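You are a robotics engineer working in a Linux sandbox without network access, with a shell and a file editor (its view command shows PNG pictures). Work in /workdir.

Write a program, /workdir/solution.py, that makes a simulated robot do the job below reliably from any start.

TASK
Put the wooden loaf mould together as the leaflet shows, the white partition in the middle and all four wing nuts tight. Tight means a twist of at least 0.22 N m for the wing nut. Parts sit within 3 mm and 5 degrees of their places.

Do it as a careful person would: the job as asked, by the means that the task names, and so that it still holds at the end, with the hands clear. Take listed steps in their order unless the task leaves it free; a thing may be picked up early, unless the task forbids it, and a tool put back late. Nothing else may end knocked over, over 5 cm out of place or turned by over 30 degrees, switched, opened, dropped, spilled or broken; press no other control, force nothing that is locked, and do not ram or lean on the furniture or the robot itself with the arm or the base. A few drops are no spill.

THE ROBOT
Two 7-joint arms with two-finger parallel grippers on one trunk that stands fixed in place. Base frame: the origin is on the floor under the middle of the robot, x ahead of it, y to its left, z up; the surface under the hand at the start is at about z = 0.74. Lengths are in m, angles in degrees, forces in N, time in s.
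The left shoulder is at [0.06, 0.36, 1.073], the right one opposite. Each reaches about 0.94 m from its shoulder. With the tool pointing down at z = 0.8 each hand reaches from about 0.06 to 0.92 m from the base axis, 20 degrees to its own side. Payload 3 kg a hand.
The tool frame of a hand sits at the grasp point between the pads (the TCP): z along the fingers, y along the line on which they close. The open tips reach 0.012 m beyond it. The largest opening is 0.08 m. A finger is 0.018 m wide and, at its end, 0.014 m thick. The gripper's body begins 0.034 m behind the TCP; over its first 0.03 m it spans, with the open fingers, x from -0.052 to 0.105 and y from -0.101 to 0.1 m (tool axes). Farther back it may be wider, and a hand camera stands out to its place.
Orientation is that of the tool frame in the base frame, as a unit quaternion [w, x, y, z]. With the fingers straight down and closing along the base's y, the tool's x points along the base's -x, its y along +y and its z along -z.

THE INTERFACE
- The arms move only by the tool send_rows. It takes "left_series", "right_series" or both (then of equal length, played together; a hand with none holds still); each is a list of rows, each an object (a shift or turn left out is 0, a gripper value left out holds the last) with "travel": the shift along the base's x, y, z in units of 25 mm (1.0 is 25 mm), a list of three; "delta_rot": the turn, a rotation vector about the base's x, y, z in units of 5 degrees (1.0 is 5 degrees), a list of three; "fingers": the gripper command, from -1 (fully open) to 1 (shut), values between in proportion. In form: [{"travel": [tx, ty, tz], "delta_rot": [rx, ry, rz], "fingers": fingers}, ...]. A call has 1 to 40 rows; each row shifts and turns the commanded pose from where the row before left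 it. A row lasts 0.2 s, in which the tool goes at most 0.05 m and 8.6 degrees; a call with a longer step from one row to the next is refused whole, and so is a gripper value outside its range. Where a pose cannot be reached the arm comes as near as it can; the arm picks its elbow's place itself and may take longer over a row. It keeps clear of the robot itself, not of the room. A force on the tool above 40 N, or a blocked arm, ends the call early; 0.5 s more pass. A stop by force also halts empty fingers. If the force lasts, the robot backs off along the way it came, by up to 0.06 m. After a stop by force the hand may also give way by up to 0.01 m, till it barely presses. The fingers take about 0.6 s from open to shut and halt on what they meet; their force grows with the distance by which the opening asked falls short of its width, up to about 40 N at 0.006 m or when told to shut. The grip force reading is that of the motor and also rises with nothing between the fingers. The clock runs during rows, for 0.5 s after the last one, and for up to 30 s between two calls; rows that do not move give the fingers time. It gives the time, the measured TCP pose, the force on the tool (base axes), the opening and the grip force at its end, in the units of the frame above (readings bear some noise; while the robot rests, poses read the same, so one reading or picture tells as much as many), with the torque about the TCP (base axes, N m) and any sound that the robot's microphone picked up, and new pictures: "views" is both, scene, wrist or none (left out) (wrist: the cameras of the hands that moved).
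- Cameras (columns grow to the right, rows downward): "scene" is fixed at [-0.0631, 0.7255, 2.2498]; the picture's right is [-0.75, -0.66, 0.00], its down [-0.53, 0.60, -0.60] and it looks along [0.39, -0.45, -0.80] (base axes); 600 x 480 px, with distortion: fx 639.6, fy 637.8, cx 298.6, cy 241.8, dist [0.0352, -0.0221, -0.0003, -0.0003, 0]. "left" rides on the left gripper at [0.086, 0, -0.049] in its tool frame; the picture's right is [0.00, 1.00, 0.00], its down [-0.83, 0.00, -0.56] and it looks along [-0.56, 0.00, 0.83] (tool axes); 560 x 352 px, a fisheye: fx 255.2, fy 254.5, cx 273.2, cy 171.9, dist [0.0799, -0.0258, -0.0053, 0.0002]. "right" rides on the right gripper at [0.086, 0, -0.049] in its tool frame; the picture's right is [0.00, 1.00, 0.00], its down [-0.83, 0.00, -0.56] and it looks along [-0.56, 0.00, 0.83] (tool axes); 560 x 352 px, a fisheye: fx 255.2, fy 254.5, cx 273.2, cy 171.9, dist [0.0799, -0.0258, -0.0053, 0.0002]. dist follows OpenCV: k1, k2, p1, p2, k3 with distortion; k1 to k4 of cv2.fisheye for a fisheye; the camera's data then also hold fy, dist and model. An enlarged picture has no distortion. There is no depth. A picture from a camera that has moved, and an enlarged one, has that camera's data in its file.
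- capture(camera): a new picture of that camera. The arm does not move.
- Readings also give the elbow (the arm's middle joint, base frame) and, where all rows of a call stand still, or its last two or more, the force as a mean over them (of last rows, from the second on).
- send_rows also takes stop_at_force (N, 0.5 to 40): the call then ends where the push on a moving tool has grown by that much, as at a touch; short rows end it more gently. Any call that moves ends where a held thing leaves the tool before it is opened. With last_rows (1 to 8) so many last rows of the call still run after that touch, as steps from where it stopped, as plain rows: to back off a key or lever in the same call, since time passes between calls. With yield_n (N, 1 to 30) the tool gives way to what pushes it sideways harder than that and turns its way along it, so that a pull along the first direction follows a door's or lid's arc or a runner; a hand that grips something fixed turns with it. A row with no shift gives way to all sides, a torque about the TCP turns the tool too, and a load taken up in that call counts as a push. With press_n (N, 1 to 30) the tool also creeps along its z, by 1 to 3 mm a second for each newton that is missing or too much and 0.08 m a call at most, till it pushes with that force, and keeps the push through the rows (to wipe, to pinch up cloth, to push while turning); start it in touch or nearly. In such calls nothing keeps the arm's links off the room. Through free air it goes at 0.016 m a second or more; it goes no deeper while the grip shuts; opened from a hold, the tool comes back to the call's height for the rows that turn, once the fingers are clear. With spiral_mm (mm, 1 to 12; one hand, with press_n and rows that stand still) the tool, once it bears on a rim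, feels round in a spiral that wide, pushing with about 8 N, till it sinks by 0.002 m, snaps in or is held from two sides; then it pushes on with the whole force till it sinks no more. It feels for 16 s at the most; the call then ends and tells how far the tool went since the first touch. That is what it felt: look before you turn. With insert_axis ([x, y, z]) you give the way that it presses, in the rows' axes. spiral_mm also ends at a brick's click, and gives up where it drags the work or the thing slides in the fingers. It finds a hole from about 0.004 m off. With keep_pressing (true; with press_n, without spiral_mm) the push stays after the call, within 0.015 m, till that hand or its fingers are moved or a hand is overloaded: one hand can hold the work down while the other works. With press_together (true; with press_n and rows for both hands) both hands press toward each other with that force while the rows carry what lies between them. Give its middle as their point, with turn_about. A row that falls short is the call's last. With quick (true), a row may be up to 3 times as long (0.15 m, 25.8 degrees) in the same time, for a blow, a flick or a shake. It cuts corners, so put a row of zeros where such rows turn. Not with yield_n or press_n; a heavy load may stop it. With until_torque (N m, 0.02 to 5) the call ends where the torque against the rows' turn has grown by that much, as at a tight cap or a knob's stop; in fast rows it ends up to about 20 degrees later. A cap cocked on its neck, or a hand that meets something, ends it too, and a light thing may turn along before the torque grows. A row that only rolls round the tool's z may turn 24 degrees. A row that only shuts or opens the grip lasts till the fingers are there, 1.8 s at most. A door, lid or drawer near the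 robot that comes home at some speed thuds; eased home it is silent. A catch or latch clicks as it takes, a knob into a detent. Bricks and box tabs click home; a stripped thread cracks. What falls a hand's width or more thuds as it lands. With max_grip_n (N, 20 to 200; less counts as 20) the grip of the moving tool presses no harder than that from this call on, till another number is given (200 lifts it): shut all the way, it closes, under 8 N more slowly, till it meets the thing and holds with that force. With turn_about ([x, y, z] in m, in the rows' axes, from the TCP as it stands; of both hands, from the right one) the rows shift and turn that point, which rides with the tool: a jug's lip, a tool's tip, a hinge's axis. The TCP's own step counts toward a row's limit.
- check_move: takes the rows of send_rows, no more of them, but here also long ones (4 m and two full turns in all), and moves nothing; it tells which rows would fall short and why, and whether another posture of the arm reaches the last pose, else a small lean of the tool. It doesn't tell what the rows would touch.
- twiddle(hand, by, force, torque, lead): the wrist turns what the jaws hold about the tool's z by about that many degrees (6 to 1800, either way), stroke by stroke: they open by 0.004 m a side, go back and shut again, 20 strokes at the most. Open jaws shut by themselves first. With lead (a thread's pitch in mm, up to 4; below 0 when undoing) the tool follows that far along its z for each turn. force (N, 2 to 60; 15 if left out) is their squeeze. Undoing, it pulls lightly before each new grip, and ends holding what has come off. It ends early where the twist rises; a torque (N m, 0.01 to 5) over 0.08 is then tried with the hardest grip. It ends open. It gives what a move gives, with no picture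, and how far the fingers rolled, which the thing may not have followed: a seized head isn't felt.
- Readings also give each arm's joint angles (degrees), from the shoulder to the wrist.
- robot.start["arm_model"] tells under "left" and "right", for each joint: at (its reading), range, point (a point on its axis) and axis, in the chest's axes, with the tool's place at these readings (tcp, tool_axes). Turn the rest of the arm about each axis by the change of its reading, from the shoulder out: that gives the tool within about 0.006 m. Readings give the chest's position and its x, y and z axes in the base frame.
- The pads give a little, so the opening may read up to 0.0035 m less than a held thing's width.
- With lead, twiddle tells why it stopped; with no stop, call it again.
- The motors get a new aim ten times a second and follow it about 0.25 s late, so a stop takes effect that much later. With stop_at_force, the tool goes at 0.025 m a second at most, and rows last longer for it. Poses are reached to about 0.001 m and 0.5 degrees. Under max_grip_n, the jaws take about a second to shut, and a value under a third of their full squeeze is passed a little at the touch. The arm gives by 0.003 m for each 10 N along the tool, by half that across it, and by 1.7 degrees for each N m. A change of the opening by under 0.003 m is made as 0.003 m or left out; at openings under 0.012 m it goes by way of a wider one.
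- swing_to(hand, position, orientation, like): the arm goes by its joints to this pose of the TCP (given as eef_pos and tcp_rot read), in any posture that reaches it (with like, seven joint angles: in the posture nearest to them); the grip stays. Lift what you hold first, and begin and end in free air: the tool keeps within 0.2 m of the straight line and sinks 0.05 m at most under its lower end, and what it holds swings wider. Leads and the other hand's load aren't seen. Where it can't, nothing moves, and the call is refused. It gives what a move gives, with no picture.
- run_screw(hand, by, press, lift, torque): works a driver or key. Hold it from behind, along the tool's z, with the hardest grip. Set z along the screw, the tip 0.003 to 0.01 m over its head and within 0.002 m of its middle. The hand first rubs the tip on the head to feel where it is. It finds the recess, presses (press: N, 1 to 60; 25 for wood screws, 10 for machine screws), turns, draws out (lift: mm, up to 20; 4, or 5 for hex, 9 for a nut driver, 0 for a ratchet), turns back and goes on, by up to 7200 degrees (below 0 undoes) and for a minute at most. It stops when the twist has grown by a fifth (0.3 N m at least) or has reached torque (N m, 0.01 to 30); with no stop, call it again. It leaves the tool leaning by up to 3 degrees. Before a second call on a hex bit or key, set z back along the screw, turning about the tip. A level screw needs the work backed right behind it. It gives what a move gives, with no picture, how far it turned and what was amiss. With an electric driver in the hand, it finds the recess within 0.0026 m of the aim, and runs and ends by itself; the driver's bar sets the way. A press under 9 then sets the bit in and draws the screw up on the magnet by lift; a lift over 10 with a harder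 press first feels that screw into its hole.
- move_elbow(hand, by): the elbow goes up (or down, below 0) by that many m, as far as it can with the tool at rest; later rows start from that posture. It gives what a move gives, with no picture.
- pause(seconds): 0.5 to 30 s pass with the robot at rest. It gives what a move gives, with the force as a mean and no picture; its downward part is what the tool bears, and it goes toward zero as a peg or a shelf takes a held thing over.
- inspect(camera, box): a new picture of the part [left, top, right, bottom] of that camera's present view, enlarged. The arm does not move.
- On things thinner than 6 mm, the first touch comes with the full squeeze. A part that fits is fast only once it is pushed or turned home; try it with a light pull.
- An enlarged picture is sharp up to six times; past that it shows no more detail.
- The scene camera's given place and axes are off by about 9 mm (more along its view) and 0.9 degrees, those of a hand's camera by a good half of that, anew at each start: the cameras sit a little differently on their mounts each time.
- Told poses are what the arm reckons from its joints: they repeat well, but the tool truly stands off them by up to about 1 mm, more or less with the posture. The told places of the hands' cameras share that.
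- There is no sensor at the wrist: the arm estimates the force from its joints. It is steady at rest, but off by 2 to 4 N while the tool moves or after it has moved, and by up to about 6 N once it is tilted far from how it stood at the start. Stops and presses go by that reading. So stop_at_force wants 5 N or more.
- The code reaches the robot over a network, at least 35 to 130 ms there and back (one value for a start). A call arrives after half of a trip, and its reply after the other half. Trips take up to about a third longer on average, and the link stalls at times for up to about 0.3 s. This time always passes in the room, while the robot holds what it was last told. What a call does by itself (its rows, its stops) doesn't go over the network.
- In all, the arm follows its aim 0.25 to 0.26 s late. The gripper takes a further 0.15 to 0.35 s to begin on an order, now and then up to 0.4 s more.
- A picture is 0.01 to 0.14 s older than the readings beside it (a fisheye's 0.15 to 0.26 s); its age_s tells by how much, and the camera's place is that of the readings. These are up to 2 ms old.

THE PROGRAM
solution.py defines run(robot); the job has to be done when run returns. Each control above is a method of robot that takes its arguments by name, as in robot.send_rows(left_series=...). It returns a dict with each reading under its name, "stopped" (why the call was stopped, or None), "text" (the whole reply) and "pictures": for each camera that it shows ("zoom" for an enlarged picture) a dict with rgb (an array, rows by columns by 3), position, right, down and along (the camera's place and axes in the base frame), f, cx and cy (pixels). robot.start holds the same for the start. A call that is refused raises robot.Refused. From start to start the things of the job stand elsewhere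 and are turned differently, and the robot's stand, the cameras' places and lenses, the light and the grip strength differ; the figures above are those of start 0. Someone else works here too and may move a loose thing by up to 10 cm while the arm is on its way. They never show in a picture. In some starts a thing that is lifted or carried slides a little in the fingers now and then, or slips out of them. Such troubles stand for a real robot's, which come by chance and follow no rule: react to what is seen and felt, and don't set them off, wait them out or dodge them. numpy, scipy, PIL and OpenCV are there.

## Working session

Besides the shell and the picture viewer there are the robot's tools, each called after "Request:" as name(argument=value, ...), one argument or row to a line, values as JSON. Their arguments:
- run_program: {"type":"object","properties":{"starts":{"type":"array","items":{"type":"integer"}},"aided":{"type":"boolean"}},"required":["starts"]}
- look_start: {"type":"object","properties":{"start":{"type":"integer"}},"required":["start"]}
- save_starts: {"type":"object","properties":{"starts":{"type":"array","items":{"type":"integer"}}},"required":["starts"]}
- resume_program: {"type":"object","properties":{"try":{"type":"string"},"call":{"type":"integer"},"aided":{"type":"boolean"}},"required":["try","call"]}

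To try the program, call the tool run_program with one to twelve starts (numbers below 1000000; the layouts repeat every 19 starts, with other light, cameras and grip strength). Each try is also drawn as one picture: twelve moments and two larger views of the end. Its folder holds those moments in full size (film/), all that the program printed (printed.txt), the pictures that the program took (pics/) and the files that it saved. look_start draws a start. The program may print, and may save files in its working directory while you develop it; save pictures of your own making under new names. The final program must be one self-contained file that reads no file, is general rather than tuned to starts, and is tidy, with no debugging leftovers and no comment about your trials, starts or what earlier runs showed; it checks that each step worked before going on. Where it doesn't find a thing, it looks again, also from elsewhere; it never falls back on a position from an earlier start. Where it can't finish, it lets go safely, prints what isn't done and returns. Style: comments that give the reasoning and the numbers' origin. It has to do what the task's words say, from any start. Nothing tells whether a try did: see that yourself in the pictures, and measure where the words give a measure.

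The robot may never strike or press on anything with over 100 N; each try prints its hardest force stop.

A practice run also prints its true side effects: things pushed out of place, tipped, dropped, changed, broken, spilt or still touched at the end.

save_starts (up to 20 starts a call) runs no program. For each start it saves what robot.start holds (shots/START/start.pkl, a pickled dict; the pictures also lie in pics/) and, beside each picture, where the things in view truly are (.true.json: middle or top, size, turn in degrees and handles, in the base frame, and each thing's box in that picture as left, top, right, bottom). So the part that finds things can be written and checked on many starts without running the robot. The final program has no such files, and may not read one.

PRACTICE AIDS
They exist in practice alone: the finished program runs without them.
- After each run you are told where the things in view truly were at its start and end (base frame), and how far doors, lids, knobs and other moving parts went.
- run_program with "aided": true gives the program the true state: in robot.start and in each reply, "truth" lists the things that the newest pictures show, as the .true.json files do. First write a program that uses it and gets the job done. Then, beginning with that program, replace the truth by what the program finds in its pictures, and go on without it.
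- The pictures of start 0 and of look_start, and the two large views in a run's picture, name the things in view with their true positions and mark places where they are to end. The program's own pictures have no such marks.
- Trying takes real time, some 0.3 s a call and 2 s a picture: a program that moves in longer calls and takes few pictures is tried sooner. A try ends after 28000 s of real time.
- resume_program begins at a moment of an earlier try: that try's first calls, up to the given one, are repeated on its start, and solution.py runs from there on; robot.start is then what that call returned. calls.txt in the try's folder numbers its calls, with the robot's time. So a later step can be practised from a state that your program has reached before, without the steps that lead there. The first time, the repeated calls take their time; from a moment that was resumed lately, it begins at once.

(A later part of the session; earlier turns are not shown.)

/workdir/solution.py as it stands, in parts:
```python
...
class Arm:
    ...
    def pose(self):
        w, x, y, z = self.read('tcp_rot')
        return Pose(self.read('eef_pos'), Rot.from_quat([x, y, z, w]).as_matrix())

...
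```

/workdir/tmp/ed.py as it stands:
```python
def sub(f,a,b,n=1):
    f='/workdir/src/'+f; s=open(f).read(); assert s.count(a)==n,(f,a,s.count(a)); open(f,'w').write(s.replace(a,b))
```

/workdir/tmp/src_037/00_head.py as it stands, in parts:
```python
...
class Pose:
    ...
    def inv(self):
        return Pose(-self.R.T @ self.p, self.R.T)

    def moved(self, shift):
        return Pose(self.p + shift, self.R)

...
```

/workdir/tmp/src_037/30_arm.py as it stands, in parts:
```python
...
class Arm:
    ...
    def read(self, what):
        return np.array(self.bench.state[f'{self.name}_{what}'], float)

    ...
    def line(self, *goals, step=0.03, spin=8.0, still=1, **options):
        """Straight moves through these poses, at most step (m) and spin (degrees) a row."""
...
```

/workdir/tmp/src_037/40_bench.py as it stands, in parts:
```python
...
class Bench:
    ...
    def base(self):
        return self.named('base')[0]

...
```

```bash
cd /workdir; cat tmp/e64.py; echo ------; cat src/50_wood.py
```

```text
MAX_TROUBLES=2
_pn=Woodwork.put_side
def _pn2(self,arm,seat):
    outward = self.base.pose.R @ unit(seat.p * Y)
    over, room = (self.base.pose @ seat @ arm.hold.inv()).moved((0.081 + 0.015) * Z), self.room(arm)
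    V=[]; ref=self.base.pose@seat
    def show(tag,views,slack=0.0007):
        arm.load.pose=arm.pose@arm.hold
        others=screens([t for t in self.things if t not in self.seated(*WOOD) and t is not arm.load])
        return others
    for out,back in ((0.075,0.05),(0.075,0),(0,0),(-0.15,0.05)):
        pose=over.moved(out*outward+back*over.R[:,0])
        if arm.stretch(pose.p)<FARTHEST and arm.chain.postures(pose) and arm.body(pose).gap(room)>0.015:
            arm.travel(pose); v=arm.look(); V.append((out,back,v,arm.pose@arm.hold))
            others=[(SIDE,arm.pose@arm.hold)]
            p,s,c=fit(self.mould(),self.base.pose,[v],(0.006,0.003,0.0015,0.001),(0.005,0.005,0.0007,0.1,0.1,2),others)
            d=(p@seat).p-ref.p
            log('VIEW',arm.name,out,back,'along %.1f out %.1f z %.1f yaw %.2f'%(d@self.base.pose.R[:,0]*1000,d@outward*1000,d[2]*1000,rotvec(p.R@self.base.pose.R.T)[2]),s,c)
    dump('sv%d'%len(self.seated('side')),dict(views=[(o,b,pk(v),arm.fix,h.p,h.R) for o,b,v,h in V],base=(self.base.pose.p,self.base.pose.R),seats=[SEATS['side'].index(t.seat) for t in self.seated('side')],seat=SEATS['side'].index(seat)))
    _ph=self.push_home
    def ph(arm,goal,*a):
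        d=(goal@arm.hold).p-ref.p; log('AIM along %.1f out %.1f z %.1f'%(d@self.base.pose.R[:,0]*1000,d@outward*1000,d[2]*1000))
        r=_ph(arm,goal,*a)
        if r:
            # feel the play across: the base slides once the play is used up
            p=arm.pose@arm.hold; d=p.p-ref.p; log('IN along %.1f out %.1f z %.1f yaw %.2f'%(d@self.base.pose.R[:,0]*1000,d@outward*1000,d[2]*1000,rotvec(p.R@ref.R.T)[2]))
        return r
    self.push_home=ph
    try: _pn(self,arm,seat)
    finally: del self.push_home
    if len(self.seated('side'))==2: raise Guard('sides done')
Woodwork.put_side=_pn2
------


GRIP_DEPTH = 0.013  # the TCP below a part's top: the pads bear fully, and the camera still sees the top
ALONG = {SIDE: (0, 0.02, -0.02, 0.04, -0.04, 0.06, -0.06),  # farther off its middle, a side swivels in a weak grip
         WALL: (0, 0.015, -0.015, 0.03, -0.03)}
SEATS = {'side': [flat(0, s * STUD_Y, BASE_TOP - TABLE, 90 + 90 * s) for s in (-1, 1)],  # the grooves face inward
         'end wall': [flat(s * GROOVE_X, 0, BASE_TOP - TABLE, 90) for s in (-1, 1)],
         'partition': [flat(0, 0, BASE_TOP - TABLE, 90)],
         'nut': [Pose([x, y, SIDE_TOP - TABLE]) for x, y, _ in STUDS]}


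def width(part, hold):
    """What lies between the fingers of a part held so."""
    return 2 * np.abs(hold.R[1]) @ part.shape.body.half[0]


def grip_on(part, hold, askew):
    """The hand's pose for a hold, turned by so many degrees about the part's length."""
    return (part.pose @ hold.inv()).turned(part.pose.R[:, 0], askew)


class Woodwork(Bench):
    """Putting the sides and the walls in."""
    drawn = np.zeros(3)  # how far the mould has been slid

    def free_seats(self, name):
        return [seat for seat in SEATS[name] if not any(part.seat is seat for part in self.things)]

    def grips(self, arm, part):
        """Ways to take a standing part from above: (cost, the part's pose in the tool frame, opening)."""
        room, found = self.room(arm, part), []
        for along in ALONG[part.shape]:
            for yaw in (0, 180):
                hold = Pose([along, 0, HEIGHT - GRIP_DEPTH], hand_axes(yaw)).inv()
                grip = part.pose @ hold.inv()
                for spare in (0.008, 0.005, 0.003, 0.002):
                    opening = width(part, hold) + 2 * spare
                    hand = HAND + Boxes(*finger_corners(opening))
                    if min(hand.at(grip.back(way)).gap(room) for way in (0, 0.02, 0.05)) > 0.002:
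                        found.append((30 * abs(along) + 50 * (0.008 - spare), hold, opening))
                        break
        return found

    def best_way(self, part, place):
        """The easiest way to bring a part to a place: (cost, arm, hold, opening, place); the arm is None for none."""
        found = [(99, None, None, None, place)]
        for arm in self.arms:
            for cost, hold, opening in self.grips(arm, part):
                for end in both_ways([place]) if part.shape is WALL else [place]:
                    hands = [(pose @ hold.inv()).moved(0.1 * Z) for pose in (part.pose, end)]
                    if max(arm.stretch(hand.p) for hand in hands) < FARTHEST + 0.01:
                        strains = [min(map(arm.chain.strain, arm.chain.postures(hand)), default=10) for hand in hands]
                        found.append((cost + sum(s * s for s in strains), arm, hold, opening, end))
        return min(found, key=lambda way: way[0])

    def put_next(self, name):
        """Pair the loose parts of a kind with the free seats, and put in the easiest of them."""
        parts, seats = self.loose(name), self.free_seats(name)
        ways = {(part, seat): self.best_way(part, self.base.pose @ seat) for part in parts for seat in seats}
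        order = min(permutations(seats), key=lambda order: sum(ways[pair][0] for pair in zip(parts, order)))
        part, seat = min(zip(parts, order), key=lambda pair: ways[pair][0])
        _, arm, hold, opening, place = ways[part, seat]
        log(name, arm and arm.name, hold and hold.p, opening, _)
        if arm:
            self.take(arm, part, hold, opening)
            if name == 'side':
                self.put_side(arm, seat)
            else:
                self.put_wall(arm, seat, place)
            return self.place_mould(self.base.pose)
        # No arm reaches both the part and its seat, so one hands it to the other by way of the table.
        _, arm, hold, opening, _ = self.best_way(part, part.pose)
        if not arm:
            return self.stand_up(part)
        self.take(arm, part, hold, opening)
        self.put_aside(arm, min(self.arms, key=lambda one: one.stretch(place.p)))

    def check_hold(self, arm, view):
        """Measure how the part sits in the fingers, which leave it free in the plane of their pads; False if unclear.

        One picture tells its distance to 3 mm only, and of a side it may show neither end. So the part is taken
        to have slid the way of its weight, if at all, unless another guess fits the picture clearly better.
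        """
        part, down = arm.load, unit(-arm.pose.R[2] * [1, 0, 1])
        across = np.cross(Y, down)

        def fitted(slid, aside, swivel, slack, shape=EDGE_ON[part.shape]):
            guess = Pose(slid * down + aside * across, turn(Y, swivel)) @ arm.hold
            pose, support, count = fit(shape, arm.pose @ guess, [view], (0.004, 0.002, 0.001, 0.0005),
                                       (slack, 0.0003, 0.003, 0.4, 3, 0.4), axes=arm.pose.R @ np.c_[across, Y, down])
            return (support - 12 * abs(aside)) * (count > 12), pose  # a side shows about 20 points

        support, pose = fitted(0, 0, 0, 0.0002, part.outline)
        for guesses in (product(np.arange(-3, 7) * 0.004, [0], [0], [0.0002]),
                        product(np.arange(-2, 4) * 0.006, (-0.007, 0, 0.007), range(-27, 28, 9), [0.003])):
            if support < 0.55:  # among so many guesses some fit a little better by chance
                best = max((fitted(*guess) for guess in guesses), key=lambda f: f[0])
                support, pose = best if best[0] > max(support + 0.15, 0.5) else (support, pose)
        hold = arm.pose.inv() @ pose
        log('   hold', (hold @ arm.hold.inv()).p * 1000, rotvec(hold.R @ arm.hold.R.T).round(2), support, 'op', arm.opening)
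        dump('whold%d' % self.state['t'], (pk(view), arm.fix, arm.hold.p, arm.hold.R, part.shape is SIDE, part.pose.p, part.pose.R))
        keep('hold', view, part.outline, pose)
        way, swing = hold.inv().gap(arm.hold.inv())
        if support > 0.4:  # a small change may as well be the picture's error
            arm.hold = hold if way > 0.003 or swing > 2 else arm.hold.toward(hold, 0.5)
        part.pose = arm.pose @ arm.hold
        return support > 0.4

    def grasp(self, arm, part, hold, opening, q=None, askew=0):
        """Look at a part once more, and shut the fingers on it; if they come askew, they turn it to fit."""
        arm.travel(grip_on(part, hold, askew).back(0.09), q)
        arm.fingers(0.08)
        pose = self.refit(part.outline, part.pose, [arm.look()], screens(self.things, part))
        if not pose:
            raise Lost(f'the {part.name} has been moved')
        part.pose = pose
        grip = grip_on(part, hold, askew)
        arm.fingers(opening)
        arm.line(grip.back(GRIP_DEPTH + 0.018), step=0.02, still=0)
        if arm.line(grip, step=0.005, stop_at_force=10) and arm.pose.gap(grip)[0] > 0.003:
            raise Lost(f'the fingers met something on the way to the {part.name}')
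        arm.fingers(0, max_grip_n=200)
        st(arm, 'shut')
        if not -0.004 < arm.opening - width(part, hold) < 0.004 + 0.0004 * abs(askew):
            raise Lost(f'the {part.name} was missed')

    def take(self, arm, part, hold, *how):
        """Lift a part clear of the cleats."""
        part.lifts += 1
        if part.lifts > 5:  # standing it up takes two, handing it over one more
            raise Trouble(f'the {part.name} gets no nearer to its place')
        self.handled, self.came_from = part, part.pose(MIDDLE)
        self.grasp(arm, part, hold, *how)
        arm.load, arm.hold = part, hold
        arm.shift(0.035 * Z, step=0.01)
        # If it hangs by the fingertips, or who knows how, it goes back to be taken anew.
        if not self.check_hold(arm, arm.look()) or arm.hold.inv().gap(hold.inv())[0] > 0.014:
            arm.shift(-0.035 * Z, step=0.004, stop_at_force=7)
            part.pose = arm.pose @ arm.hold
            self.let_go(arm, away=-0.07 * arm.aim.R[:, 2])
            raise Lost(f'the {part.name} has slid in the fingers')

    def let_go(self, arm, opening=None, away=0.06 * Z):
        arm.load = None
        arm.fingers(opening or arm.opening + 0.012)
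        arm.shift(away, step=0.015)

    def push_home(self, arm, goal, forces, jammed):
        """Push the held part down to the hand's goal; True once it is there. Above jammed, force is no use."""
        for force in forces:
            arm.line(goal.moved(-0.006 * Z), step=0.005, stop_at_force=force, still=0)
            short = arm.pose.p[2] - goal.p[2]
            st(arm, 'push %.1f' % (short * 1000), (self.state['stopped'] or '')[:20])
            if not 0.004 < short < jammed:
                break
        return short < 0.004

    def put_side(self, arm, seat):
        """Lower the held side over its two studs."""
        above = STUD_TOP - BASE_TOP + 0.006
        outward = self.base.pose.R @ unit(seat.p * Y)
        for _ in range(3):
            # The held side hides what is under it, so the base is looked at from beside it.
            over, room = (self.base.pose @ seat @ arm.hold.inv()).moved((above + 0.015) * Z), self.room(arm)
            stands = [over.moved(out * outward + back * over.R[:, 0]) for out in (0.075, -0.15) for back in (0.05, 0)]
            arm.travel(next((pose for pose in stands if arm.stretch(pose.p) < FARTHEST and arm.chain.postures(pose)
                             and arm.body(pose).gap(room) > 0.015), over))
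            view = arm.look()
            self.check_hold(arm, view)
            self.refit_mould([view], arm)
            goal = self.base.pose @ seat @ arm.hold.inv()
            arm.line(goal.moved((above + 0.01) * Z), goal.moved(above * Z))
            arm.load.seat = seat  # should it slip now, its seat is the first place to look for it
            if self.push_home(arm, goal, (8, 18), above - 0.012):
                # Out against its studs, the side leaves the walls the most room; the base gives a little.
                arm.shift(0.002 * outward, step=0.001)
                self.base.pose = self.base.pose.moved(0.001 * outward)
                return self.let_go(arm)
            arm.line(goal.moved((above + 0.015) * Z), step=0.01)
            arm.load.seat = None
        raise Trouble('a side does not go onto its studs')

    def put_wall(self, arm, seat, place):
        """Slide the held wall down its grooves."""
        for _ in range(3):
            # From beside its place, the held wall leaves both grooves' mouths in view.
            aside = self.base.pose.R[:, 0] * (-0.026 if seat.p[0] > 0 else 0.026)
            arm.travel((place @ arm.hold.inv()).moved((HEIGHT + 0.024) * Z + aside))
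            view = arm.look()
            self.check_hold(arm, view)
            self.refit_mould([view], arm)
            ends = []
            for side in self.named('side'):
                mouth, others = np.array([side.seat.inv()(seat.p)[0], 0.009, HEIGHT]), screens(self.things, side)
                pose = self.refit(SIDE, side.pose, [view], others) or side.pose
                close = arm.zoom(cube(pose(mouth), 0.022))
                slack = 0.002, 0.002, 0.0002, 0.05, 0.05, 0.3
                pose = fit(SIDE, pose, [close], (0.001, 0.0005, 0.0003), slack, others)[0]
                keep('groove', close, SIDE, pose)
                ends.append(pose(mouth))
            along = (ends[1] - ends[0]) * np.sign((ends[1] - ends[0]) @ place.R[:, 0])
            place = flat(*np.mean(ends, 0) - HEIGHT * Z, heading(along))
            arm.load.seat = seat
            if self.slot_in(arm, place):
                return self.let_go(arm)
            arm.shift((place.p[2] + HEIGHT + 0.02 - (arm.pose @ arm.hold).p[2]) * Z, step=0.01)
            arm.load.seat = None
        raise Trouble('a wall does not go into its grooves')

    def slot_in(self, arm, place):
        """Bring a wall into its grooves; True once it is down.

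        A groove is only 1 mm wider than the wall. So the wall goes in leaning, with one lower edge first,
        and that edge is pushed against the grooves' flanks: the loose mould gives way and lines up with it.
        """
        side = -np.sign(place.R[:, 1] @ arm.outward(place.p))  # it leans toward the shoulder

        def hand(out, up, lean):
            """With the lower edge so far beyond the flank and above the grooves' mouths (mm)."""
            heel = Pose([0, side * (5.5 + out) / 1000, HEIGHT + up / 1000], turn(X, -side * lean))
            return place @ heel @ Pose([0, -side * WALL_HALF[1], 0]) @ arm.hold.inv()

        arm.line(hand(-3, 14, 15), hand(-3, 5, 15))
        for step in ((-3, -1.8, 15), (1.5, -3, 15), (2.5, -5, 7), (3, -9, 0)):
            if arm.line(hand(*step), step=0.0015, spin=2.5, still=0, stop_at_force=16):
                st(arm, 'slot %s stopped' % (step,))
                return False
        self.place_mould(self.base.pose.moved(side * 0.002 * place.R[:, 1]))
        return self.push_home(arm, hand(2, -1000 * HEIGHT, 0), (10, 20), HEIGHT)

    def best_shift(self, part):
        """The best shift of the mould for the work at its studs and at a fallen part; None if it gains little."""
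        mould, leaflet = self.mould().body.at(self.base.pose), bulk(self.named('leaflet'))
        others = [(thing.body, min(mould.gap(thing.body) - 0.001, 0.008)) for thing in self.things if not thing.seat]

        def want(shift):
            """How much reach is missing, or room for the hand, which sweeps 0.125 m round a stud."""
            crowded = 0.4 * (0.09 - mould.at(Pose(shift)).gap(part.body, 0.09)) if part else 0
            return crowded + max(max(min(arm.stretch(top) for arm in self.arms) - FARTHEST + 0.012,
                                     0.14 - rod(top + 0.04 * Z, top + 0.15 * Z, 0.001).gap(leaflet, 0.14))
                                 for top in self.base.pose(STUDS) + shift)

        def clear(shift):
            return (min(map(self.inside, self.base.pose(STUDS) + shift)) > -0.026 and all(
                mould.at(Pose(t * shift)).gap(body) > need for body, need in others for t in (0.25, 0.5, 0.75, 1)))

        # The mould stays within 5 cm of where it stood, unless a fallen part can't be got at otherwise.
        shifts = [far * turn(Z, a) @ X for far in (0, 0.015, 0.03, 0.043, 0.06, 0.09, 0.12) for a in range(0, 360, 10)]
        shifts = [shift for shift in shifts if part or not shift.any() or np.linalg.norm(self.drawn + shift) < 0.044]
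        best = next(filter(clear, sorted(shifts, key=lambda shift: want(shift) + 0.1 * np.linalg.norm(shift))))
        log('want', want(0 * X), want(best), best)
        return best if want(0 * X) - want(best) > 0.004 else None

    def draw_mould(self, part=None):
        """Slide the mould by one of its sides to where the hands can work better; False if it stays."""
        shift = self.best_shift(part)
        sides = [] if shift is None else self.seated('side')
        ways = [(self.best_way(side, side.pose.moved(shift)), side) for side in sides]
        (_, arm, hold, opening, _), side = min(ways, key=lambda way: way[0][0], default=([None] * 5, None))
        if arm:
            self.grasp(arm, side, hold, opening)
            start = arm.pose.p
            arm.shift(shift, step=0.004, stop_at_force=20)
            self.drawn = self.drawn + arm.pose.p - start
            self.place_mould(self.base.pose.moved((arm.pose.p - start) * [1, 1, 0]))
            self.let_go(arm)
            self.refit_mould([arm.look()], arm)
        return bool(arm)
```

```bash
cd /workdir; cat src/40_bench.py; grep -n "def fit" -A60 src/12_fit.py | head -130
```

```text
# Camera place, yaw and lean for the left hand's survey; the right hand's is its mirror image. The views
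# cover that half of the table from all round, with the hand above anything that stands there.
SURVEY = [((0.42, 0.36, 1.17), 0, 15), ((0.62, 0.36, 1.16), 0, 38), ((0.60, 0.47, 1.17), -75, 5),
          ((0.66, 0.25, 1.2), -165, 20), ((0.58, 0.2, 1.09), -100, 35), ((0.58, 0.08, 1.18), 70, 25),
          ((0.42, 0.06, 1.15), 0, 5)]
AREA = (0.58, 0.0), (0.33, 0.6)  # middle and half sizes of the part of the table that the hands can reach
WOOD = 'base', 'side', 'end wall', 'partition'


class Bench:
    """The two arms and what is known of the things before them."""
    def __init__(self, robot):
        self.robot, self.state = robot, robot.start
        self.arms = [Arm(self, 'left'), Arm(self, 'right')]
        self.things, self.points, self.surveys, self.first_views = [], np.zeros((0, 3)), 0, None
        self.handled, self.came_from = None, None  # the side or wall that was taken last, and from where
        self.pushes = []  # from where and which way fallen parts have been slid

    def named(self, *names):
        return [thing for thing in self.things if thing.name in names]

    def loose(self, *names):
        return [thing for thing in self.named(*names) if not thing.seat]

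    def seated(self, *names):
        return [thing for thing in self.named(*names) if thing.seat]

    @property
    def base(self):
        return self.named('base')[0]

    def mould(self):
        """The wooden parts put together so far, as one shape in the base's frame."""
        shape = Shape(1)
        for part in self.seated(*WOOD):
            shape.add(part.shape, part.seat)
        return shape

    def place_mould(self, pose):
        for part in self.seated(*WOOD, 'nut'):
            part.pose = pose @ part.seat

    def room(self, arm, *but):
        """Everything that this arm's hand could meet; before a parked arm moves, the other one goes home."""
        bodies = [thing.body for thing in self.things if thing not in (arm.load, *but)]
        bodies += [other.body(other.home if arm.parked else other.pose) for other in self.arms if other is not arm]
        return sum(bodies, Boxes([(0.2, -1, 0.6), (1.3, 1, TABLE)]))

    def inside(self, point):
        """How far a point surely lies within the table's edges: what lies between the things on it is table."""
        corners = [thing.pose(cube(0, np.r_[half, 0]))[:, :2] for thing, half in
                   [(self.base, BASE_HALF)] + [(board, BOARD_HALF) for board in self.named('board')]]
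        table = cv2.convexHull(np.float32(np.concatenate(corners)))
        return cv2.pointPolygonTest(table, (float(point[0]), float(point[1])), True)

    def free_spots(self, arm, taker, *but, margin=0.03):
        """Places that both arms reach where a thing may be set down: on the boards or between them."""
        room = self.room(arm, *but)
        spots = [board.pose([x, y, BOARD - TABLE]) for board in self.named('board')
                 for x in np.linspace(-0.127, 0.127, 9) for y in np.linspace(-0.082, 0.082, 5)]
        spots += [np.array([x, y, TABLE]) for x in np.arange(0.33, 0.8, 0.035) for y in np.arange(-0.4, 0.4, 0.035)
                  if self.inside((x, y)) > margin]
        return [spot for spot in spots if all(NEAREST < one.stretch(spot) < FARTHEST - 0.02 for one in (arm, taker))
                and Boxes([spot + [-0.02, -0.02, 0.0035], spot + [0.02, 0.02, 0.05]]).gap(room) > 0]

    def park(self, arm):
        if not arm.parked:
            arm.travel(arm.home)
            arm.parked = True

    def make_way(self, arm):
        """Only one arm is over the table at a time."""
        if arm.parked:
            for other in self.arms:
                self.park(other)
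            arm.parked = False

    def look_over(self, arm):
        """Pictures of the arm's half of the table; the first ones also calibrate its camera."""
        self.make_way(arm)
        arm.fingers(0.08)
        views, aside = [], (0, 1, -1)[self.surveys % 3]  # each survey looks from somewhat other places
        on_end = self.handled and self.handled.shape is SIDE and abs(self.handled.pose.R[2, 0]) > 0.95
        for (x, y, z), yaw, lean in SURVEY:
            place = [x, (y + 0.025 * aside) * arm.sign, max(z, 1.22) if on_end else z]  # it may be 0.27 m tall now
            pose = camera_at(place, (yaw + 10 * aside) * arm.sign, lean)
            arm.swing(pose, arm.chain.postures(pose)[0])
            arm.rest()
            views.append(arm.look())
        if not arm.fix.any():
            pads = [arm.zoom(arm.pose(cube(np.array([0, side * 0.046, 0.001]), np.array([0.014, 0.014, 0.017]))))
                    for side in (-1, 1)]
            arm.fix, points = calibrate(views, pads)
            log('fix', arm.name, arm.fix, len(points))
            self.points = np.r_[self.points, points]
        return views

    def survey(self):
        """Look over the whole table."""
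        try:
            for arm in self.arms:
                self.park(arm)
            views = [view for arm in self.arms for view in self.look_over(arm)]
        finally:
            self.surveys += 1
        dump('survey%d' % self.surveys, [(pk(v), self.arms[i // 7].fix) for i, v in enumerate(views)])
        self.find_parts(views)

    def find_parts(self, views):
        """Find the mould as far as it is built, the loose wooden parts, the boards and the leaflet."""
        tops, lows = (EdgeMap(views, height, *AREA) for height in (0.81, 0.75))
        guesses = lows.rectangles(BASE_HALF, 4, TABLE)
        if self.things:
            guesses = alike(self.base.pose, both_ways(guesses))
        found = best_matches('base', [self.mould() if self.things else BASE], guesses, views, 1, [])
        if not found:
            raise Lost('the base was not found')
        if not self.things:
            self.things, self.first_views = found, views
            self.base.seat = Pose()
        self.place_mould(found[0].pose)
        log('mould', found[0].pose.p, found[0].support)
        boards, before = self.named('board'), self.loose(*WOOD)
        things = self.things = [part for part in self.seated(*WOOD, 'nut') if self.in_place(part, views)]
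        things += find_leaflet(self.points)
        for name, shape, half in (('side', SIDE, SIDE_HALF), ('end wall', WALL, WALL_HALF)):
            if self.lacking(shape):
                guesses = tops.rectangles(half, 10, 0.745)
                if shape is SIDE:
                    guesses = both_ways(guesses)
                elif self.handled:  # after a knock, a wall leans by 9 degrees in its cleats
                    guesses = [guess @ Pose(HEIGHT * Z, turn(X, lean)) @ Pose(-HEIGHT * Z)
                               for guess in guesses for lean in (0, -9, 9)]
                things += best_matches(name, [shape], guesses, views, self.lacking(shape), things)
        # A board's edges are faint, so each wall, if it stands in its cleats, also tells where one might lie.
        guesses = both_ways(lows.rectangles(BOARD_HALF, 5, TABLE) + [
            flat(*wall.pose([s * 0.04, s * y, 0])[:2], TABLE, heading(wall.pose.R[:, 0]))
            for wall in self.loose('end wall') for y in (0.03, -0.005) for s in (-1, 1)])
        for board in boards:
            things += best_matches('board', [board.shape], alike(board.pose, guesses), views, 1, things) or [board]
        things += best_matches('board', BOARDS, guesses, views, 2 - len(boards), things) if len(boards) < 2 else []
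        for board in self.named('board'):
            board.pose = flat(*board.pose.p[:2], TABLE, heading(board.pose.R[:, 0]))
        if len(self.named(*WOOD)) < 6 and self.handled:
            self.find_fallen(views, before)
        log(*[x for t in things for x in ('\nfound', t.name, t.pose.p, heading(t.pose.R[:, 0]), t.support)])
        if len(self.named(*WOOD)) < 6:
            if not any(part.fallen for part in self.loose(*WOOD)):
                raise Lost('not all the wooden parts were found')
            # What has fallen may hide the rest, so their places are kept clear till it has been taken away.
            things += [Thing('unseen', part.shape, part.pose) for part in before
                       if part.body.gap(bulk(self.named(*WOOD))) > -0.004]
        elif not self.named('partition'):
            max(self.loose('end wall'), key=lambda wall: brightness(wall, views, things)).name = 'partition'

    def lacking(self, shape):
        return (2 if shape is SIDE else 3) - sum(thing.shape is shape for thing in self.things)

    def find_fallen(self, views, before):
        """Find the sides and walls that don't stand any more: round the one that was held last, or where they stood."""
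        last = self.handled.pose
        for name, shape in (('side', SIDE), ('end wall', WALL)):
            for _ in range(self.lacking(shape)):
                taken = bulk(self.named(*WOOD))
                seeds = [part.pose @ Pose(MIDDLE) for part in [self.handled, *before]
                         if part.shape is shape and (part is self.handled or part.body.gap(taken) > -0.004)]
                edges = NewEdges(views, self.first_views, last(MIDDLE), self.named(*WOOD))
                guesses = edges.search(shape.body.half[0], [last(MIDDLE)] + [seed.p for seed in seeds])
                log('   search', edges.dbg.round(1))
                for part in best_fallen(name, shape, guesses + seeds, views, self.named(*WOOD, 'board', 'leaflet')):
                    part.pose = way_up(part, last, self.came_from)
                    log('FALLEN', name, part.pose(MIDDLE), part.pose.R[2].round(2), part.support)
                    self.things.append(part)

    def in_place(self, part, views):
        """Whether the pictures show a side or wall where it was put."""
        if part.name in ('base', 'nut'):
            return True
        others = screens(self.seated(*WOOD), part)
        support = fit(part.shape, part.pose, views, (0.003, 0.0015), (0.003, 0.003, 0.003, 1, 1, 2), others)[1]
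        log('   in place', part.name, support)
        return support > 0.3

    def refit(self, shape, pose, views, others=(), reaches=(0.004, 0.002, 0.001, 0.0007), least=0.4):
        """The pose of a standing thing, fitted anew; None if it is not there any more."""
        new, support, count = fit(shape, pose, views, reaches, (0.005, 0.005, 0.0007, 0.1, 0.1, 2), others)
        log('   refit', (new.p - pose.p) * 1000, rotvec(new.R @ pose.R.T).round(2), support, count)
        keep('refit', views[0], shape, new)
        return new if support > least and count > 10 else None

    def refit_mould(self, views, arm):
        others = [thing for thing in self.things if thing not in self.seated(*WOOD)]
        if arm.load:
            arm.load.pose = arm.pose @ arm.hold
        pose = self.refit(self.mould(), self.base.pose, views, screens(others), (0.006, 0.003, 0.0015, 0.001), 0.3)
        if not pose:
            raise Lost('the mould has been moved')
        self.place_mould(pose)
138:def fit(shape, pose, views, reaches, slack, others=(), axes=np.eye(3)):
139-    """Draw the shape's edges onto those in the views, looking less far each round.
140-
141-    slack: how far the pose may well be off, in m along and degrees about the axes.
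142-    Gives the pose, the share of its edges that were found in place, and their number.
143-    """
144-    axes = np.kron(np.eye(2), axes)
145-    stiff = axes @ np.diag(np.r_[slack[:3], np.radians(slack[3:])] ** -2.0) @ axes.T
146-    prior = pose
147-    for reach in reaches:
148-        sightings = edge_sightings(shape, pose, views, reach, others)
149-        if not sightings:
150-            return pose, 0.0, 0
151-        scale, strength = (np.concatenate([s[i] for s in sightings]) for i in (4, 5))
152-        noise = np.maximum(0.3 * reach, 0.6 * scale)
153-        miss = edge_misses(sightings, pose)
154-        J = np.array([edge_misses(sightings, nudged(pose, e * 1e-5)) - miss for e in np.eye(6)]).T / 1e-5
155-        off = np.r_[pose.p - prior.p, np.radians(rotvec(pose.R @ prior.R.T))]
156-        change = np.zeros(6)
157-        for _ in range(4):
158-            # Neighbouring points on an edge share their errors, so each counts as a third.
159-            weight = strength / (1 + ((miss + J @ change) / noise) ** 2) ** 2 / noise ** 2 / 3
160-            change = -np.linalg.solve(J.T @ (J * weight[:, None]) + stiff, J.T @ (weight * miss) + stiff @ off)
161-        pose = nudged(pose, change)
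162-    agree = strength * np.exp(-((miss + J @ change) / (1.5 * noise)) ** 2)
163-    return pose, float(agree.mean()), len(agree)
164-
165-
```

```bash
cd /workdir; cat > tmp/edit1.py <<'E'
exec(open('/workdir/tmp/ed.py').read())
sub('50_wood.py','''        for _ in range(3):
            # The held side hides what is under it''','''        for aside in (0, 0.0013, -0.0013):  # a miss means that the picture is about that far off
            # The held side hides what is under it''')
sub('50_wood.py','''            goal = self.base.pose @ seat @ arm.hold.inv()
            arm.line(goal.moved((above + 0.01) * Z)''','''            goal = (self.base.pose @ seat @ arm.hold.inv()).moved(aside * outward)
            arm.line(goal.moved((above + 0.01) * Z)''')
E
cat tmp/ed.py; python tmp/edit1.py; grep -n "def put_side" -A26 src/50_wood.py; cat src/70_screw.py
```

```text
def sub(f,a,b,n=1):
    f='/workdir/src/'+f; s=open(f).read(); assert s.count(a)==n,(f,a,s.count(a)); open(f,'w').write(s.replace(a,b))
158:    def put_side(self, arm, seat):
159-        """Lower the held side over its two studs."""
160-        above = STUD_TOP - BASE_TOP + 0.006
161-        outward = self.base.pose.R @ unit(seat.p * Y)
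162-        for aside in (0, 0.0013, -0.0013):  # a miss means that the picture is about that far off
163-            # The held side hides what is under it, so the base is looked at from beside it.
164-            over, room = (self.base.pose @ seat @ arm.hold.inv()).moved((above + 0.015) * Z), self.room(arm)
165-            stands = [over.moved(out * outward + back * over.R[:, 0]) for out in (0.075, -0.15) for back in (0.05, 0)]
166-            arm.travel(next((pose for pose in stands if arm.stretch(pose.p) < FARTHEST and arm.chain.postures(pose)
167-                             and arm.body(pose).gap(room) > 0.015), over))
168-            view = arm.look()
169-            self.check_hold(arm, view)
170-            self.refit_mould([view], arm)
171-            goal = (self.base.pose @ seat @ arm.hold.inv()).moved(aside * outward)
172-            arm.line(goal.moved((above + 0.01) * Z), goal.moved(above * Z))
173-            arm.load.seat = seat  # should it slip now, its seat is the first place to look for it
174-            if self.push_home(arm, goal, (8, 18), above - 0.012):
175-                # Out against its studs, the side leaves the walls the most room; the base gives a little.
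176-                arm.shift(0.002 * outward, step=0.001)
177-                self.base.pose = self.base.pose.moved(0.001 * outward)
178-                return self.let_go(arm)
179-            arm.line(goal.moved((above + 0.015) * Z), step=0.01)
180-            arm.load.seat = None
181-        raise Trouble('a side does not go onto its studs')
182-
183-    def put_wall(self, arm, seat, place):
184-        """Slide the held wall down its grooves."""


TIGHT = 0.3      # N m that the twist has to read; 0.22 is asked, and the mean of the readings is good to 0.05
FREE_RUN = 1500  # degrees that a nut surely runs free: it starts 5.5 mm above its seat, and the pitch is 1 mm
FORK_HEIGHT = SIDE_TOP + 0.017  # the TCP's, with the fingertips 4.5 mm above the side


class Job(Nutwork):
    """Screwing the nuts on, and the job as a whole."""
    def touch(self, arm):
        """Lower the held nut till it bears, and leave it pressing with about 3 N; gives the hand's height.

        The force reading may jump in free air, so a touch counts only once it repeats.
        """
        height = 0
        for _ in range(4):
            arm.shift(-0.015 * Z, step=0.0015, stop_at_force=8, still=0)
            st(arm, 'touch', (self.state['stopped'] or '')[:20])
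            was, height = height, arm.pose.p[2]
            if abs(was - height) < 0.001:
                break
        arm.shift(-0.001 * Z)
        st(arm, 'pressed')
        return arm.pose.p[2]

    def find_stud(self, view, guess, others):
        """The place of a stud's top at the guess's height, or None."""
        fits = [fit(STUD, Pose(guess + [x, y, 0]), [view], (0.0015, 0.0008, 0.0004),
                    (0.002, 0.002, 0.0001, 0.01, 0.01, 0.01), others)
                for x, y in product(np.arange(-5, 6) * 0.0011, repeat=2)]
        pose, support, _ = max(fits, key=lambda f: f[1] * min(f[2], 20))
        log('   stud', (pose.p - guess) * 1000, support, _, sorted([round(f[1], 2) for f in fits if np.linalg.norm(f[0].p - pose.p) > 0.001])[-2:])
        keep('stud', view, STUD, pose)
        return pose.p if support > 0.3 else None

    def onto_stud(self, arm, seat):
        """Set the held nut onto its stud; False if it has to be gripped anew.

        It is first stood on the side, behind the stud. That levels it, tells the hand's height with the nut
        on the wood, and shows nut and stud on one plane, where a single picture gives the way between them.
        """
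        for _ in range(3):
            endward = unit(seat.p * X)
            beside = seat.moved(-0.026 * endward)
            yaws = heading(self.base.pose.R @ -endward) + np.array([0, 25, -25, 45, -45])
            # No hand reaches a nut that has fallen into the mould, so the mould is looked at from beside it.
            place = (self.base.pose @ beside).p
            asides = [self.base.pose.R @ (np.sign(seat.p) * [x, y, 0]) for x, y in ((0, 0.09), (0.09, 0.07), (0.12, 0))]
            asides.sort(key=lambda aside: np.linalg.norm(place + aside - arm.aim.p))
            if not self.stand_over(arm, place + arm.hold.p[2] * Z, 0.035, 215, yaws, asides):
                raise Trouble('the hand has no room to turn at a stud')
            self.refit_mould([arm.look()], arm)
            low = Pose((self.base.pose @ beside).p - arm.aim.R @ arm.hold.p + 0.008 * Z, arm.aim.R)
            arm.line(low.moved(0.01 * Z), low, step=0.015)
            on_wood = self.touch(arm)
            arm.rest()
            view = arm.zoom(cube((self.base.pose @ seat.toward(beside, 0.6)).p + 0.008 * Z, 0.024))
            clear = self.check_nut_hold(arm, view)
            nut, hand = arm.pose @ arm.hold, arm.pose
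            guess = np.r_[(self.base.pose @ seat).p[:2], nut.p[2] + STUD_TOP - SIDE_TOP]
            top = self.find_stud(view, guess, [(NUT, nut)])
            arm.shift(0.015 * Z, step=0.008, still=0)
            # Off the hand's axis or aslant, the nut would bind as the hand rolls.
            if not clear or tilt(nut) > 5 or np.linalg.norm(arm.hold.p[:2]) > 0.0025:
                break
            if top is not None:
                over = hand.moved((top - nut.p) * [1, 1, 0] + 0.013 * Z)
                arm.line(over, step=0.012)
                arm.aim = arm.aim.toward(arm.pose, 0.4)
                arm.line(over)
                log('   over err', (arm.pose.p - over.p) * 1000)
                # The stud stands 9 mm above the wood, and its end goes 3.5 mm into a nut that is centred.
                arm.load.seat = seat  # should it slip now, the stud is the first place to look for it
                height = self.touch(arm) - on_wood
                log('   height %.1f' % (height * 1000))
                if 0.002 < height < 0.0073:
                    return True
                arm.shift(0.012 * Z, step=0.006, still=0)
                arm.load.seat = None
        arm.shift(0.03 * Z)
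        return False

    def screw_on(self, arm, nut, seat):
        """Take an upright nut by its tips, set it onto a stud and give it up to half a turn."""
        room = self.room(arm, nut).widened(0.0015)
        nut.pose = self.settled(flat(*nut.pose(TIPS).mean(0)[:2], nut.pose.p[2], heading(nut.pose.R[:, 0])))
        grips = [(pose, arm.posture(pose, room)) for pose, inset in tip_grips(nut, room, [0]) if inset > 4]
        grips = [(pose, q) for pose, q in grips if q is not None]
        if not grips:
            return self.turn_over(arm, nut, arm)
        if not self.pinch(arm, nut, *min(grips, key=lambda g: arm.chain.strain(g[1]) + 0.1 * abs(g[1][6] - arm.q[6]))):
            return
        if not self.onto_stud(arm, seat):
            return self.set_down(arm, arm)
        held = arm.pose @ arm.hold
        self.place_mould(self.base.pose.moved((held.p - (self.base.pose @ seat).p) * [1, 1, 0]))
        arm.load, nut.wound = None, min(self.roll_room(arm, arm.aim, arm.q)[1], 180)
        arm.send(arm.roll_rows(nut.wound, 12) + [row()], until_torque=0.5)
        st(arm, 'rolled on %d' % nut.wound, self.state['stopped'])
        self.let_go(arm, NUT_OPENING, 0.025 * Z)

    def twist(self, arm):
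        """The torque against the hand's clockwise turn: a mean, since a reading under load is 0.08 N m off."""
        readings = []
        for _ in range(2):
            arm.rest()
            readings.append(arm.read('ft_torque')[2])
        log('      twist', np.array(readings), 'q7 %.0f' % np.degrees(arm.q[6]), arm.read('contact_force'), arm.opening)
        return np.mean(readings)

    def pull_tight(self, arm, most):
        """Turn on in small steps, by at most so many degrees, and open; True if the nut has taken the twist."""
        loaded = 0
        for step in range(int(min(most, 60) / 5)):
            arm.send(arm.roll_rows(5))
            loaded = self.twist(arm)
            if loaded > TIGHT + 0.13 or (step > 4 and loaded < 0.1):  # the reading's zero is up to 0.1 N m off
                break
        arm.fingers(NUT_OPENING)
        return loaded - self.twist(arm) > TIGHT

    def straddle(self, arm, nut):
        """See that a nut sits on its stud, and bring the fingers down round it; gives the heading of its wings."""
        yaws = heading(-arm.aim.R[:, 0]) + np.arange(0, 360, 90)
        if not self.stand_over(arm, np.r_[nut.pose.p[:2], FORK_HEIGHT], 0.035, 215, yaws):
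            raise Trouble('the hand has no room to turn at a stud')
        place = nut.pose.p + max(0.0055 - nut.wound / 360000, 0) * Z
        pose = self.look_round(arm, place + NUT_MIDDLE, [flat(*place, yaw) for yaw in range(0, 180, 20)])
        if not pose or tilt(pose) > 15:
            nut.seat = None
            raise Lost('a nut is not on its stud')
        self.place_mould(self.base.pose.moved((pose(0.008 * Z) - nut.pose.p) * [1, 1, 0]))
        arm.fingers(NUT_OPENING + 0.005)
        over = Pose([*nut.pose.p[:2], arm.aim.p[2]], arm.aim.R)
        if arm.line(over, over.moved((FORK_HEIGHT - over.p[2]) * Z), step=0.005, stop_at_force=10):
            raise Lost('the fingers met something on the way to a stud')
        return heading(pose.R[:, 0])

    def wind(self, arm, nut, wings):
        """Wind a nut down and tight, by half turns; this ends early if the fingers don't get its boss.

        The fingers shut on the boss, with the wings standing out between them. So the pads' edges drive the
        wings, where a grip on their tips would slip at 0.1 N m.
        """
        for _ in range(18):  # it takes about thirteen
            back, on = self.roll_room(arm, arm.aim, arm.q)
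            last = on - np.clip(on - back - 200, 0, 25)  # some room is kept for the last pull
            start = last - 200 + (heading(arm.aim.R[:, 0]) - wings - last + 200) % 180
            arm.send(arm.roll_rows(start) + [row((FORK_HEIGHT - arm.aim.p[2]) * Z), row(opening=0)])
            st(arm, 'grip %d..%d' % (start, last))
            if not 0.0095 < arm.opening < 0.0155:  # the boss tapers from 15 to 12 mm, and the pads give a little
                return
            wings = heading(arm.aim.R[:, 0])
            rows = arm.roll_rows(last - start, 18 if nut.wound + last - start < FREE_RUN else 6)
            stopped = arm.send([row(-0.0005 * Z)] + rows, until_torque=0.3)  # down by half a turn's pitch
            st(arm, 'stroke %d' % nut.wound, stopped and stopped[:60])
            if stopped:
                nut.tight = self.pull_tight(arm, self.roll_room(arm, arm.aim, arm.q)[1])
            else:
                arm.fingers(NUT_OPENING)
            nut.wound += (wings - heading(arm.aim.R[:, 0]) + 60) % 360 - 60
            if nut.tight:
                return
            wings = heading(arm.aim.R[:, 0]) + (10 if stopped else 0)  # under load the wings lag

    def tighten(self, arm, nut):
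        for _ in range(3):
            self.wind(arm, nut, self.straddle(arm, nut))
            self.let_go(arm, NUT_OPENING, 0.035 * Z)
            if nut.tight:
                log('TIGHT', nut.wound / 360, self.state['t'])
                keep('done', arm.zoom(cube(nut.pose(NUT_MIDDLE), 0.025)), NUT, Pose())
                return
        raise Trouble('a nut does not draw tight')

    def handiest(self, point):
        """The arm that works most easily at a point."""
        return min(self.arms, key=lambda arm: effort(arm, point))

    def put_nut(self):
        """Pair the loose nuts with the free studs and the arms, and put on the easiest of them."""
        nuts, seats = self.loose('nut'), self.free_seats('nut')
        if not nuts:
            raise Lost('a nut was not found')

        def way(nut, seat):
            place, stud = nut.pose.p, (self.base.pose @ seat).p
            handed = effort(self.handiest(place), place) + 1
            return min(((effort(arm, stud) + min(effort(arm, place), handed) + np.linalg.norm(place - stud), arm)
                        for arm in self.arms), key=lambda option: option[0])

        order = min(permutations(seats), key=lambda order: sum(way(*pair)[0] for pair in zip(nuts, order)))
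        # What hardly looked like a nut in the survey comes last.
        nut, seat = min(zip(nuts, order), key=lambda pair: (pair[0].support < 0.14, way(*pair)[0]))
        taker = way(nut, seat)[1]
        log('NUT', nut.pose.p, seat.p, taker.name, self.state['t'])
        for _ in range(8):
            arm = taker if effort(taker, nut.pose.p) < 1 else self.handiest(nut.pose.p)
            self.study(arm, nut)
            if arm is taker and tilt(nut.pose) < 10:
                self.screw_on(arm, nut, seat)
            else:
                self.turn_over(arm, nut, taker)
            if nut.seat:
                return self.tighten(taker, nut)
        raise Trouble('a nut does not go onto its stud')

    def free_hands(self):
        """After a step has failed: put down what a hand holds, and lift the hand clear."""
        for arm in self.arms:
            if arm.load:
                arm.load.seat = None
                arm.shift(max(0.86 - (arm.pose @ arm.hold).p[2], 0) * Z, step=0.015)
                try:
                    self.set_down(arm, arm) if arm.load.name == 'nut' else self.put_aside(arm, arm)
                except (Trouble, self.robot.Refused):
                    if arm.load:  # with no way to a free spot, it is stood on whatever lies beneath it
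                        arm.shift((TABLE - arm.aim.p[2]) * Z, step=0.005, stop_at_force=8)
                        arm.load.pose = arm.pose @ arm.hold
            if arm.load or arm.pose.p[2] < 0.9:
                arm.load = None
                room, ways = self.room(arm), [0.06 * Z, -0.06 * arm.aim.R[:, 2]]
                self.let_go(arm, away=max(ways, key=lambda way: arm.body(arm.aim.moved(way)).gap(room)))

    def missing(self):
        """What is still to do, and how many of each."""
        left = {'wooden parts not in place': 6 - len(self.seated(*WOOD)),
                'nuts not tight': 4 - sum(nut.tight for nut in self.seated('nut'))}
        return {what: count for what, count in left.items() if count}

    def carry_on(self):
        """Look the table over; then do the wooden parts in the leaflet's order or, if all are in place, the nuts."""
        self.survey()
        if self.loose(*WOOD):
            for part in sorted(self.loose(*WOOD), key=lambda part: -part.pose(MIDDLE)[2]):  # one may lie on another
                while part.fallen:
                    self.stand_up(part)
            if len(self.named(*WOOD)) < 6:
                raise Lost('a wooden part was not seen')
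            for name in ('side', 'end wall', 'partition'):
                while self.loose(name):
                    self.put_next(name)
                    if name == 'side':
                        self.draw_mould()
            checkpoint(self, 'walls')
            return
        checkpoint(self, 'nuts%d' % self.surveys)
        for nut in self.seated('nut'):
            if not nut.tight:
                self.tighten(self.handiest(nut.pose.p), nut)
        while self.free_seats('nut'):
            self.put_nut()


def effort(arm, point):
    """How hard it is for an arm to work at a point, fingers down; above 1 is out of its easy reach."""
    far = arm.stretch(point)
    return abs(far - 0.55) + 100 * max(far - FARTHEST + 0.01, NEAREST - 0.02 - far, 0)


def run(robot):
    job, stalls, least = Job(robot), 0, 99
    while job.missing() and stalls < 8:  # a fallen part may take several rounds that put nothing in place
        try:
            job.free_hands()
            job.carry_on()
        except Exception as trouble:  # whatever has cut a step short, the hands are freed and the table is seen anew
            log(why())
            log(guard(job))
            print(f'{trouble}; looking again')
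        left = sum(job.missing().values())
        stalls, least = 0 if left < least else stalls + 1, min(left, least)
    try:
        job.free_hands()
        for arm in job.arms:
            job.park(arm)
    except (Trouble, robot.Refused) as trouble:
        print(trouble)
    left = ', '.join(f'{count} {what}' for what, count in job.missing().items())
    print('not done: ' + left if left else 'the mould is put together')
```

```bash
cd /workdir; cat > tmp/edit1.py <<'E'
exec(open('/workdir/tmp/ed.py').read())
sub('50_wood.py','''self.base.pose.moved(0.001 * outward)''','''self.base.pose.moved((aside + 0.001) * outward)''')
E
python tmp/edit1.py; python tmp/final.py /workdir/solution.py; python -m py_compile solution.py && wc solution.py; cp solution.py tmp/final_041.py; cp -r src tmp/src_041; python -c "
print([19*k+l for k,l in zip(range(1100,9000,613),[0,4,6,7,8,10,11,13,15,16,18,5])])"
```

```text
UNUSED const _
UNDEFINED []
2473 lines 130416 chars
  2472  17009 130416 solution.py
[20900, 32551, 44200, 55848, 67496, 79145, 90793, 102442, 114091, 125739, 137388, 149022]
```

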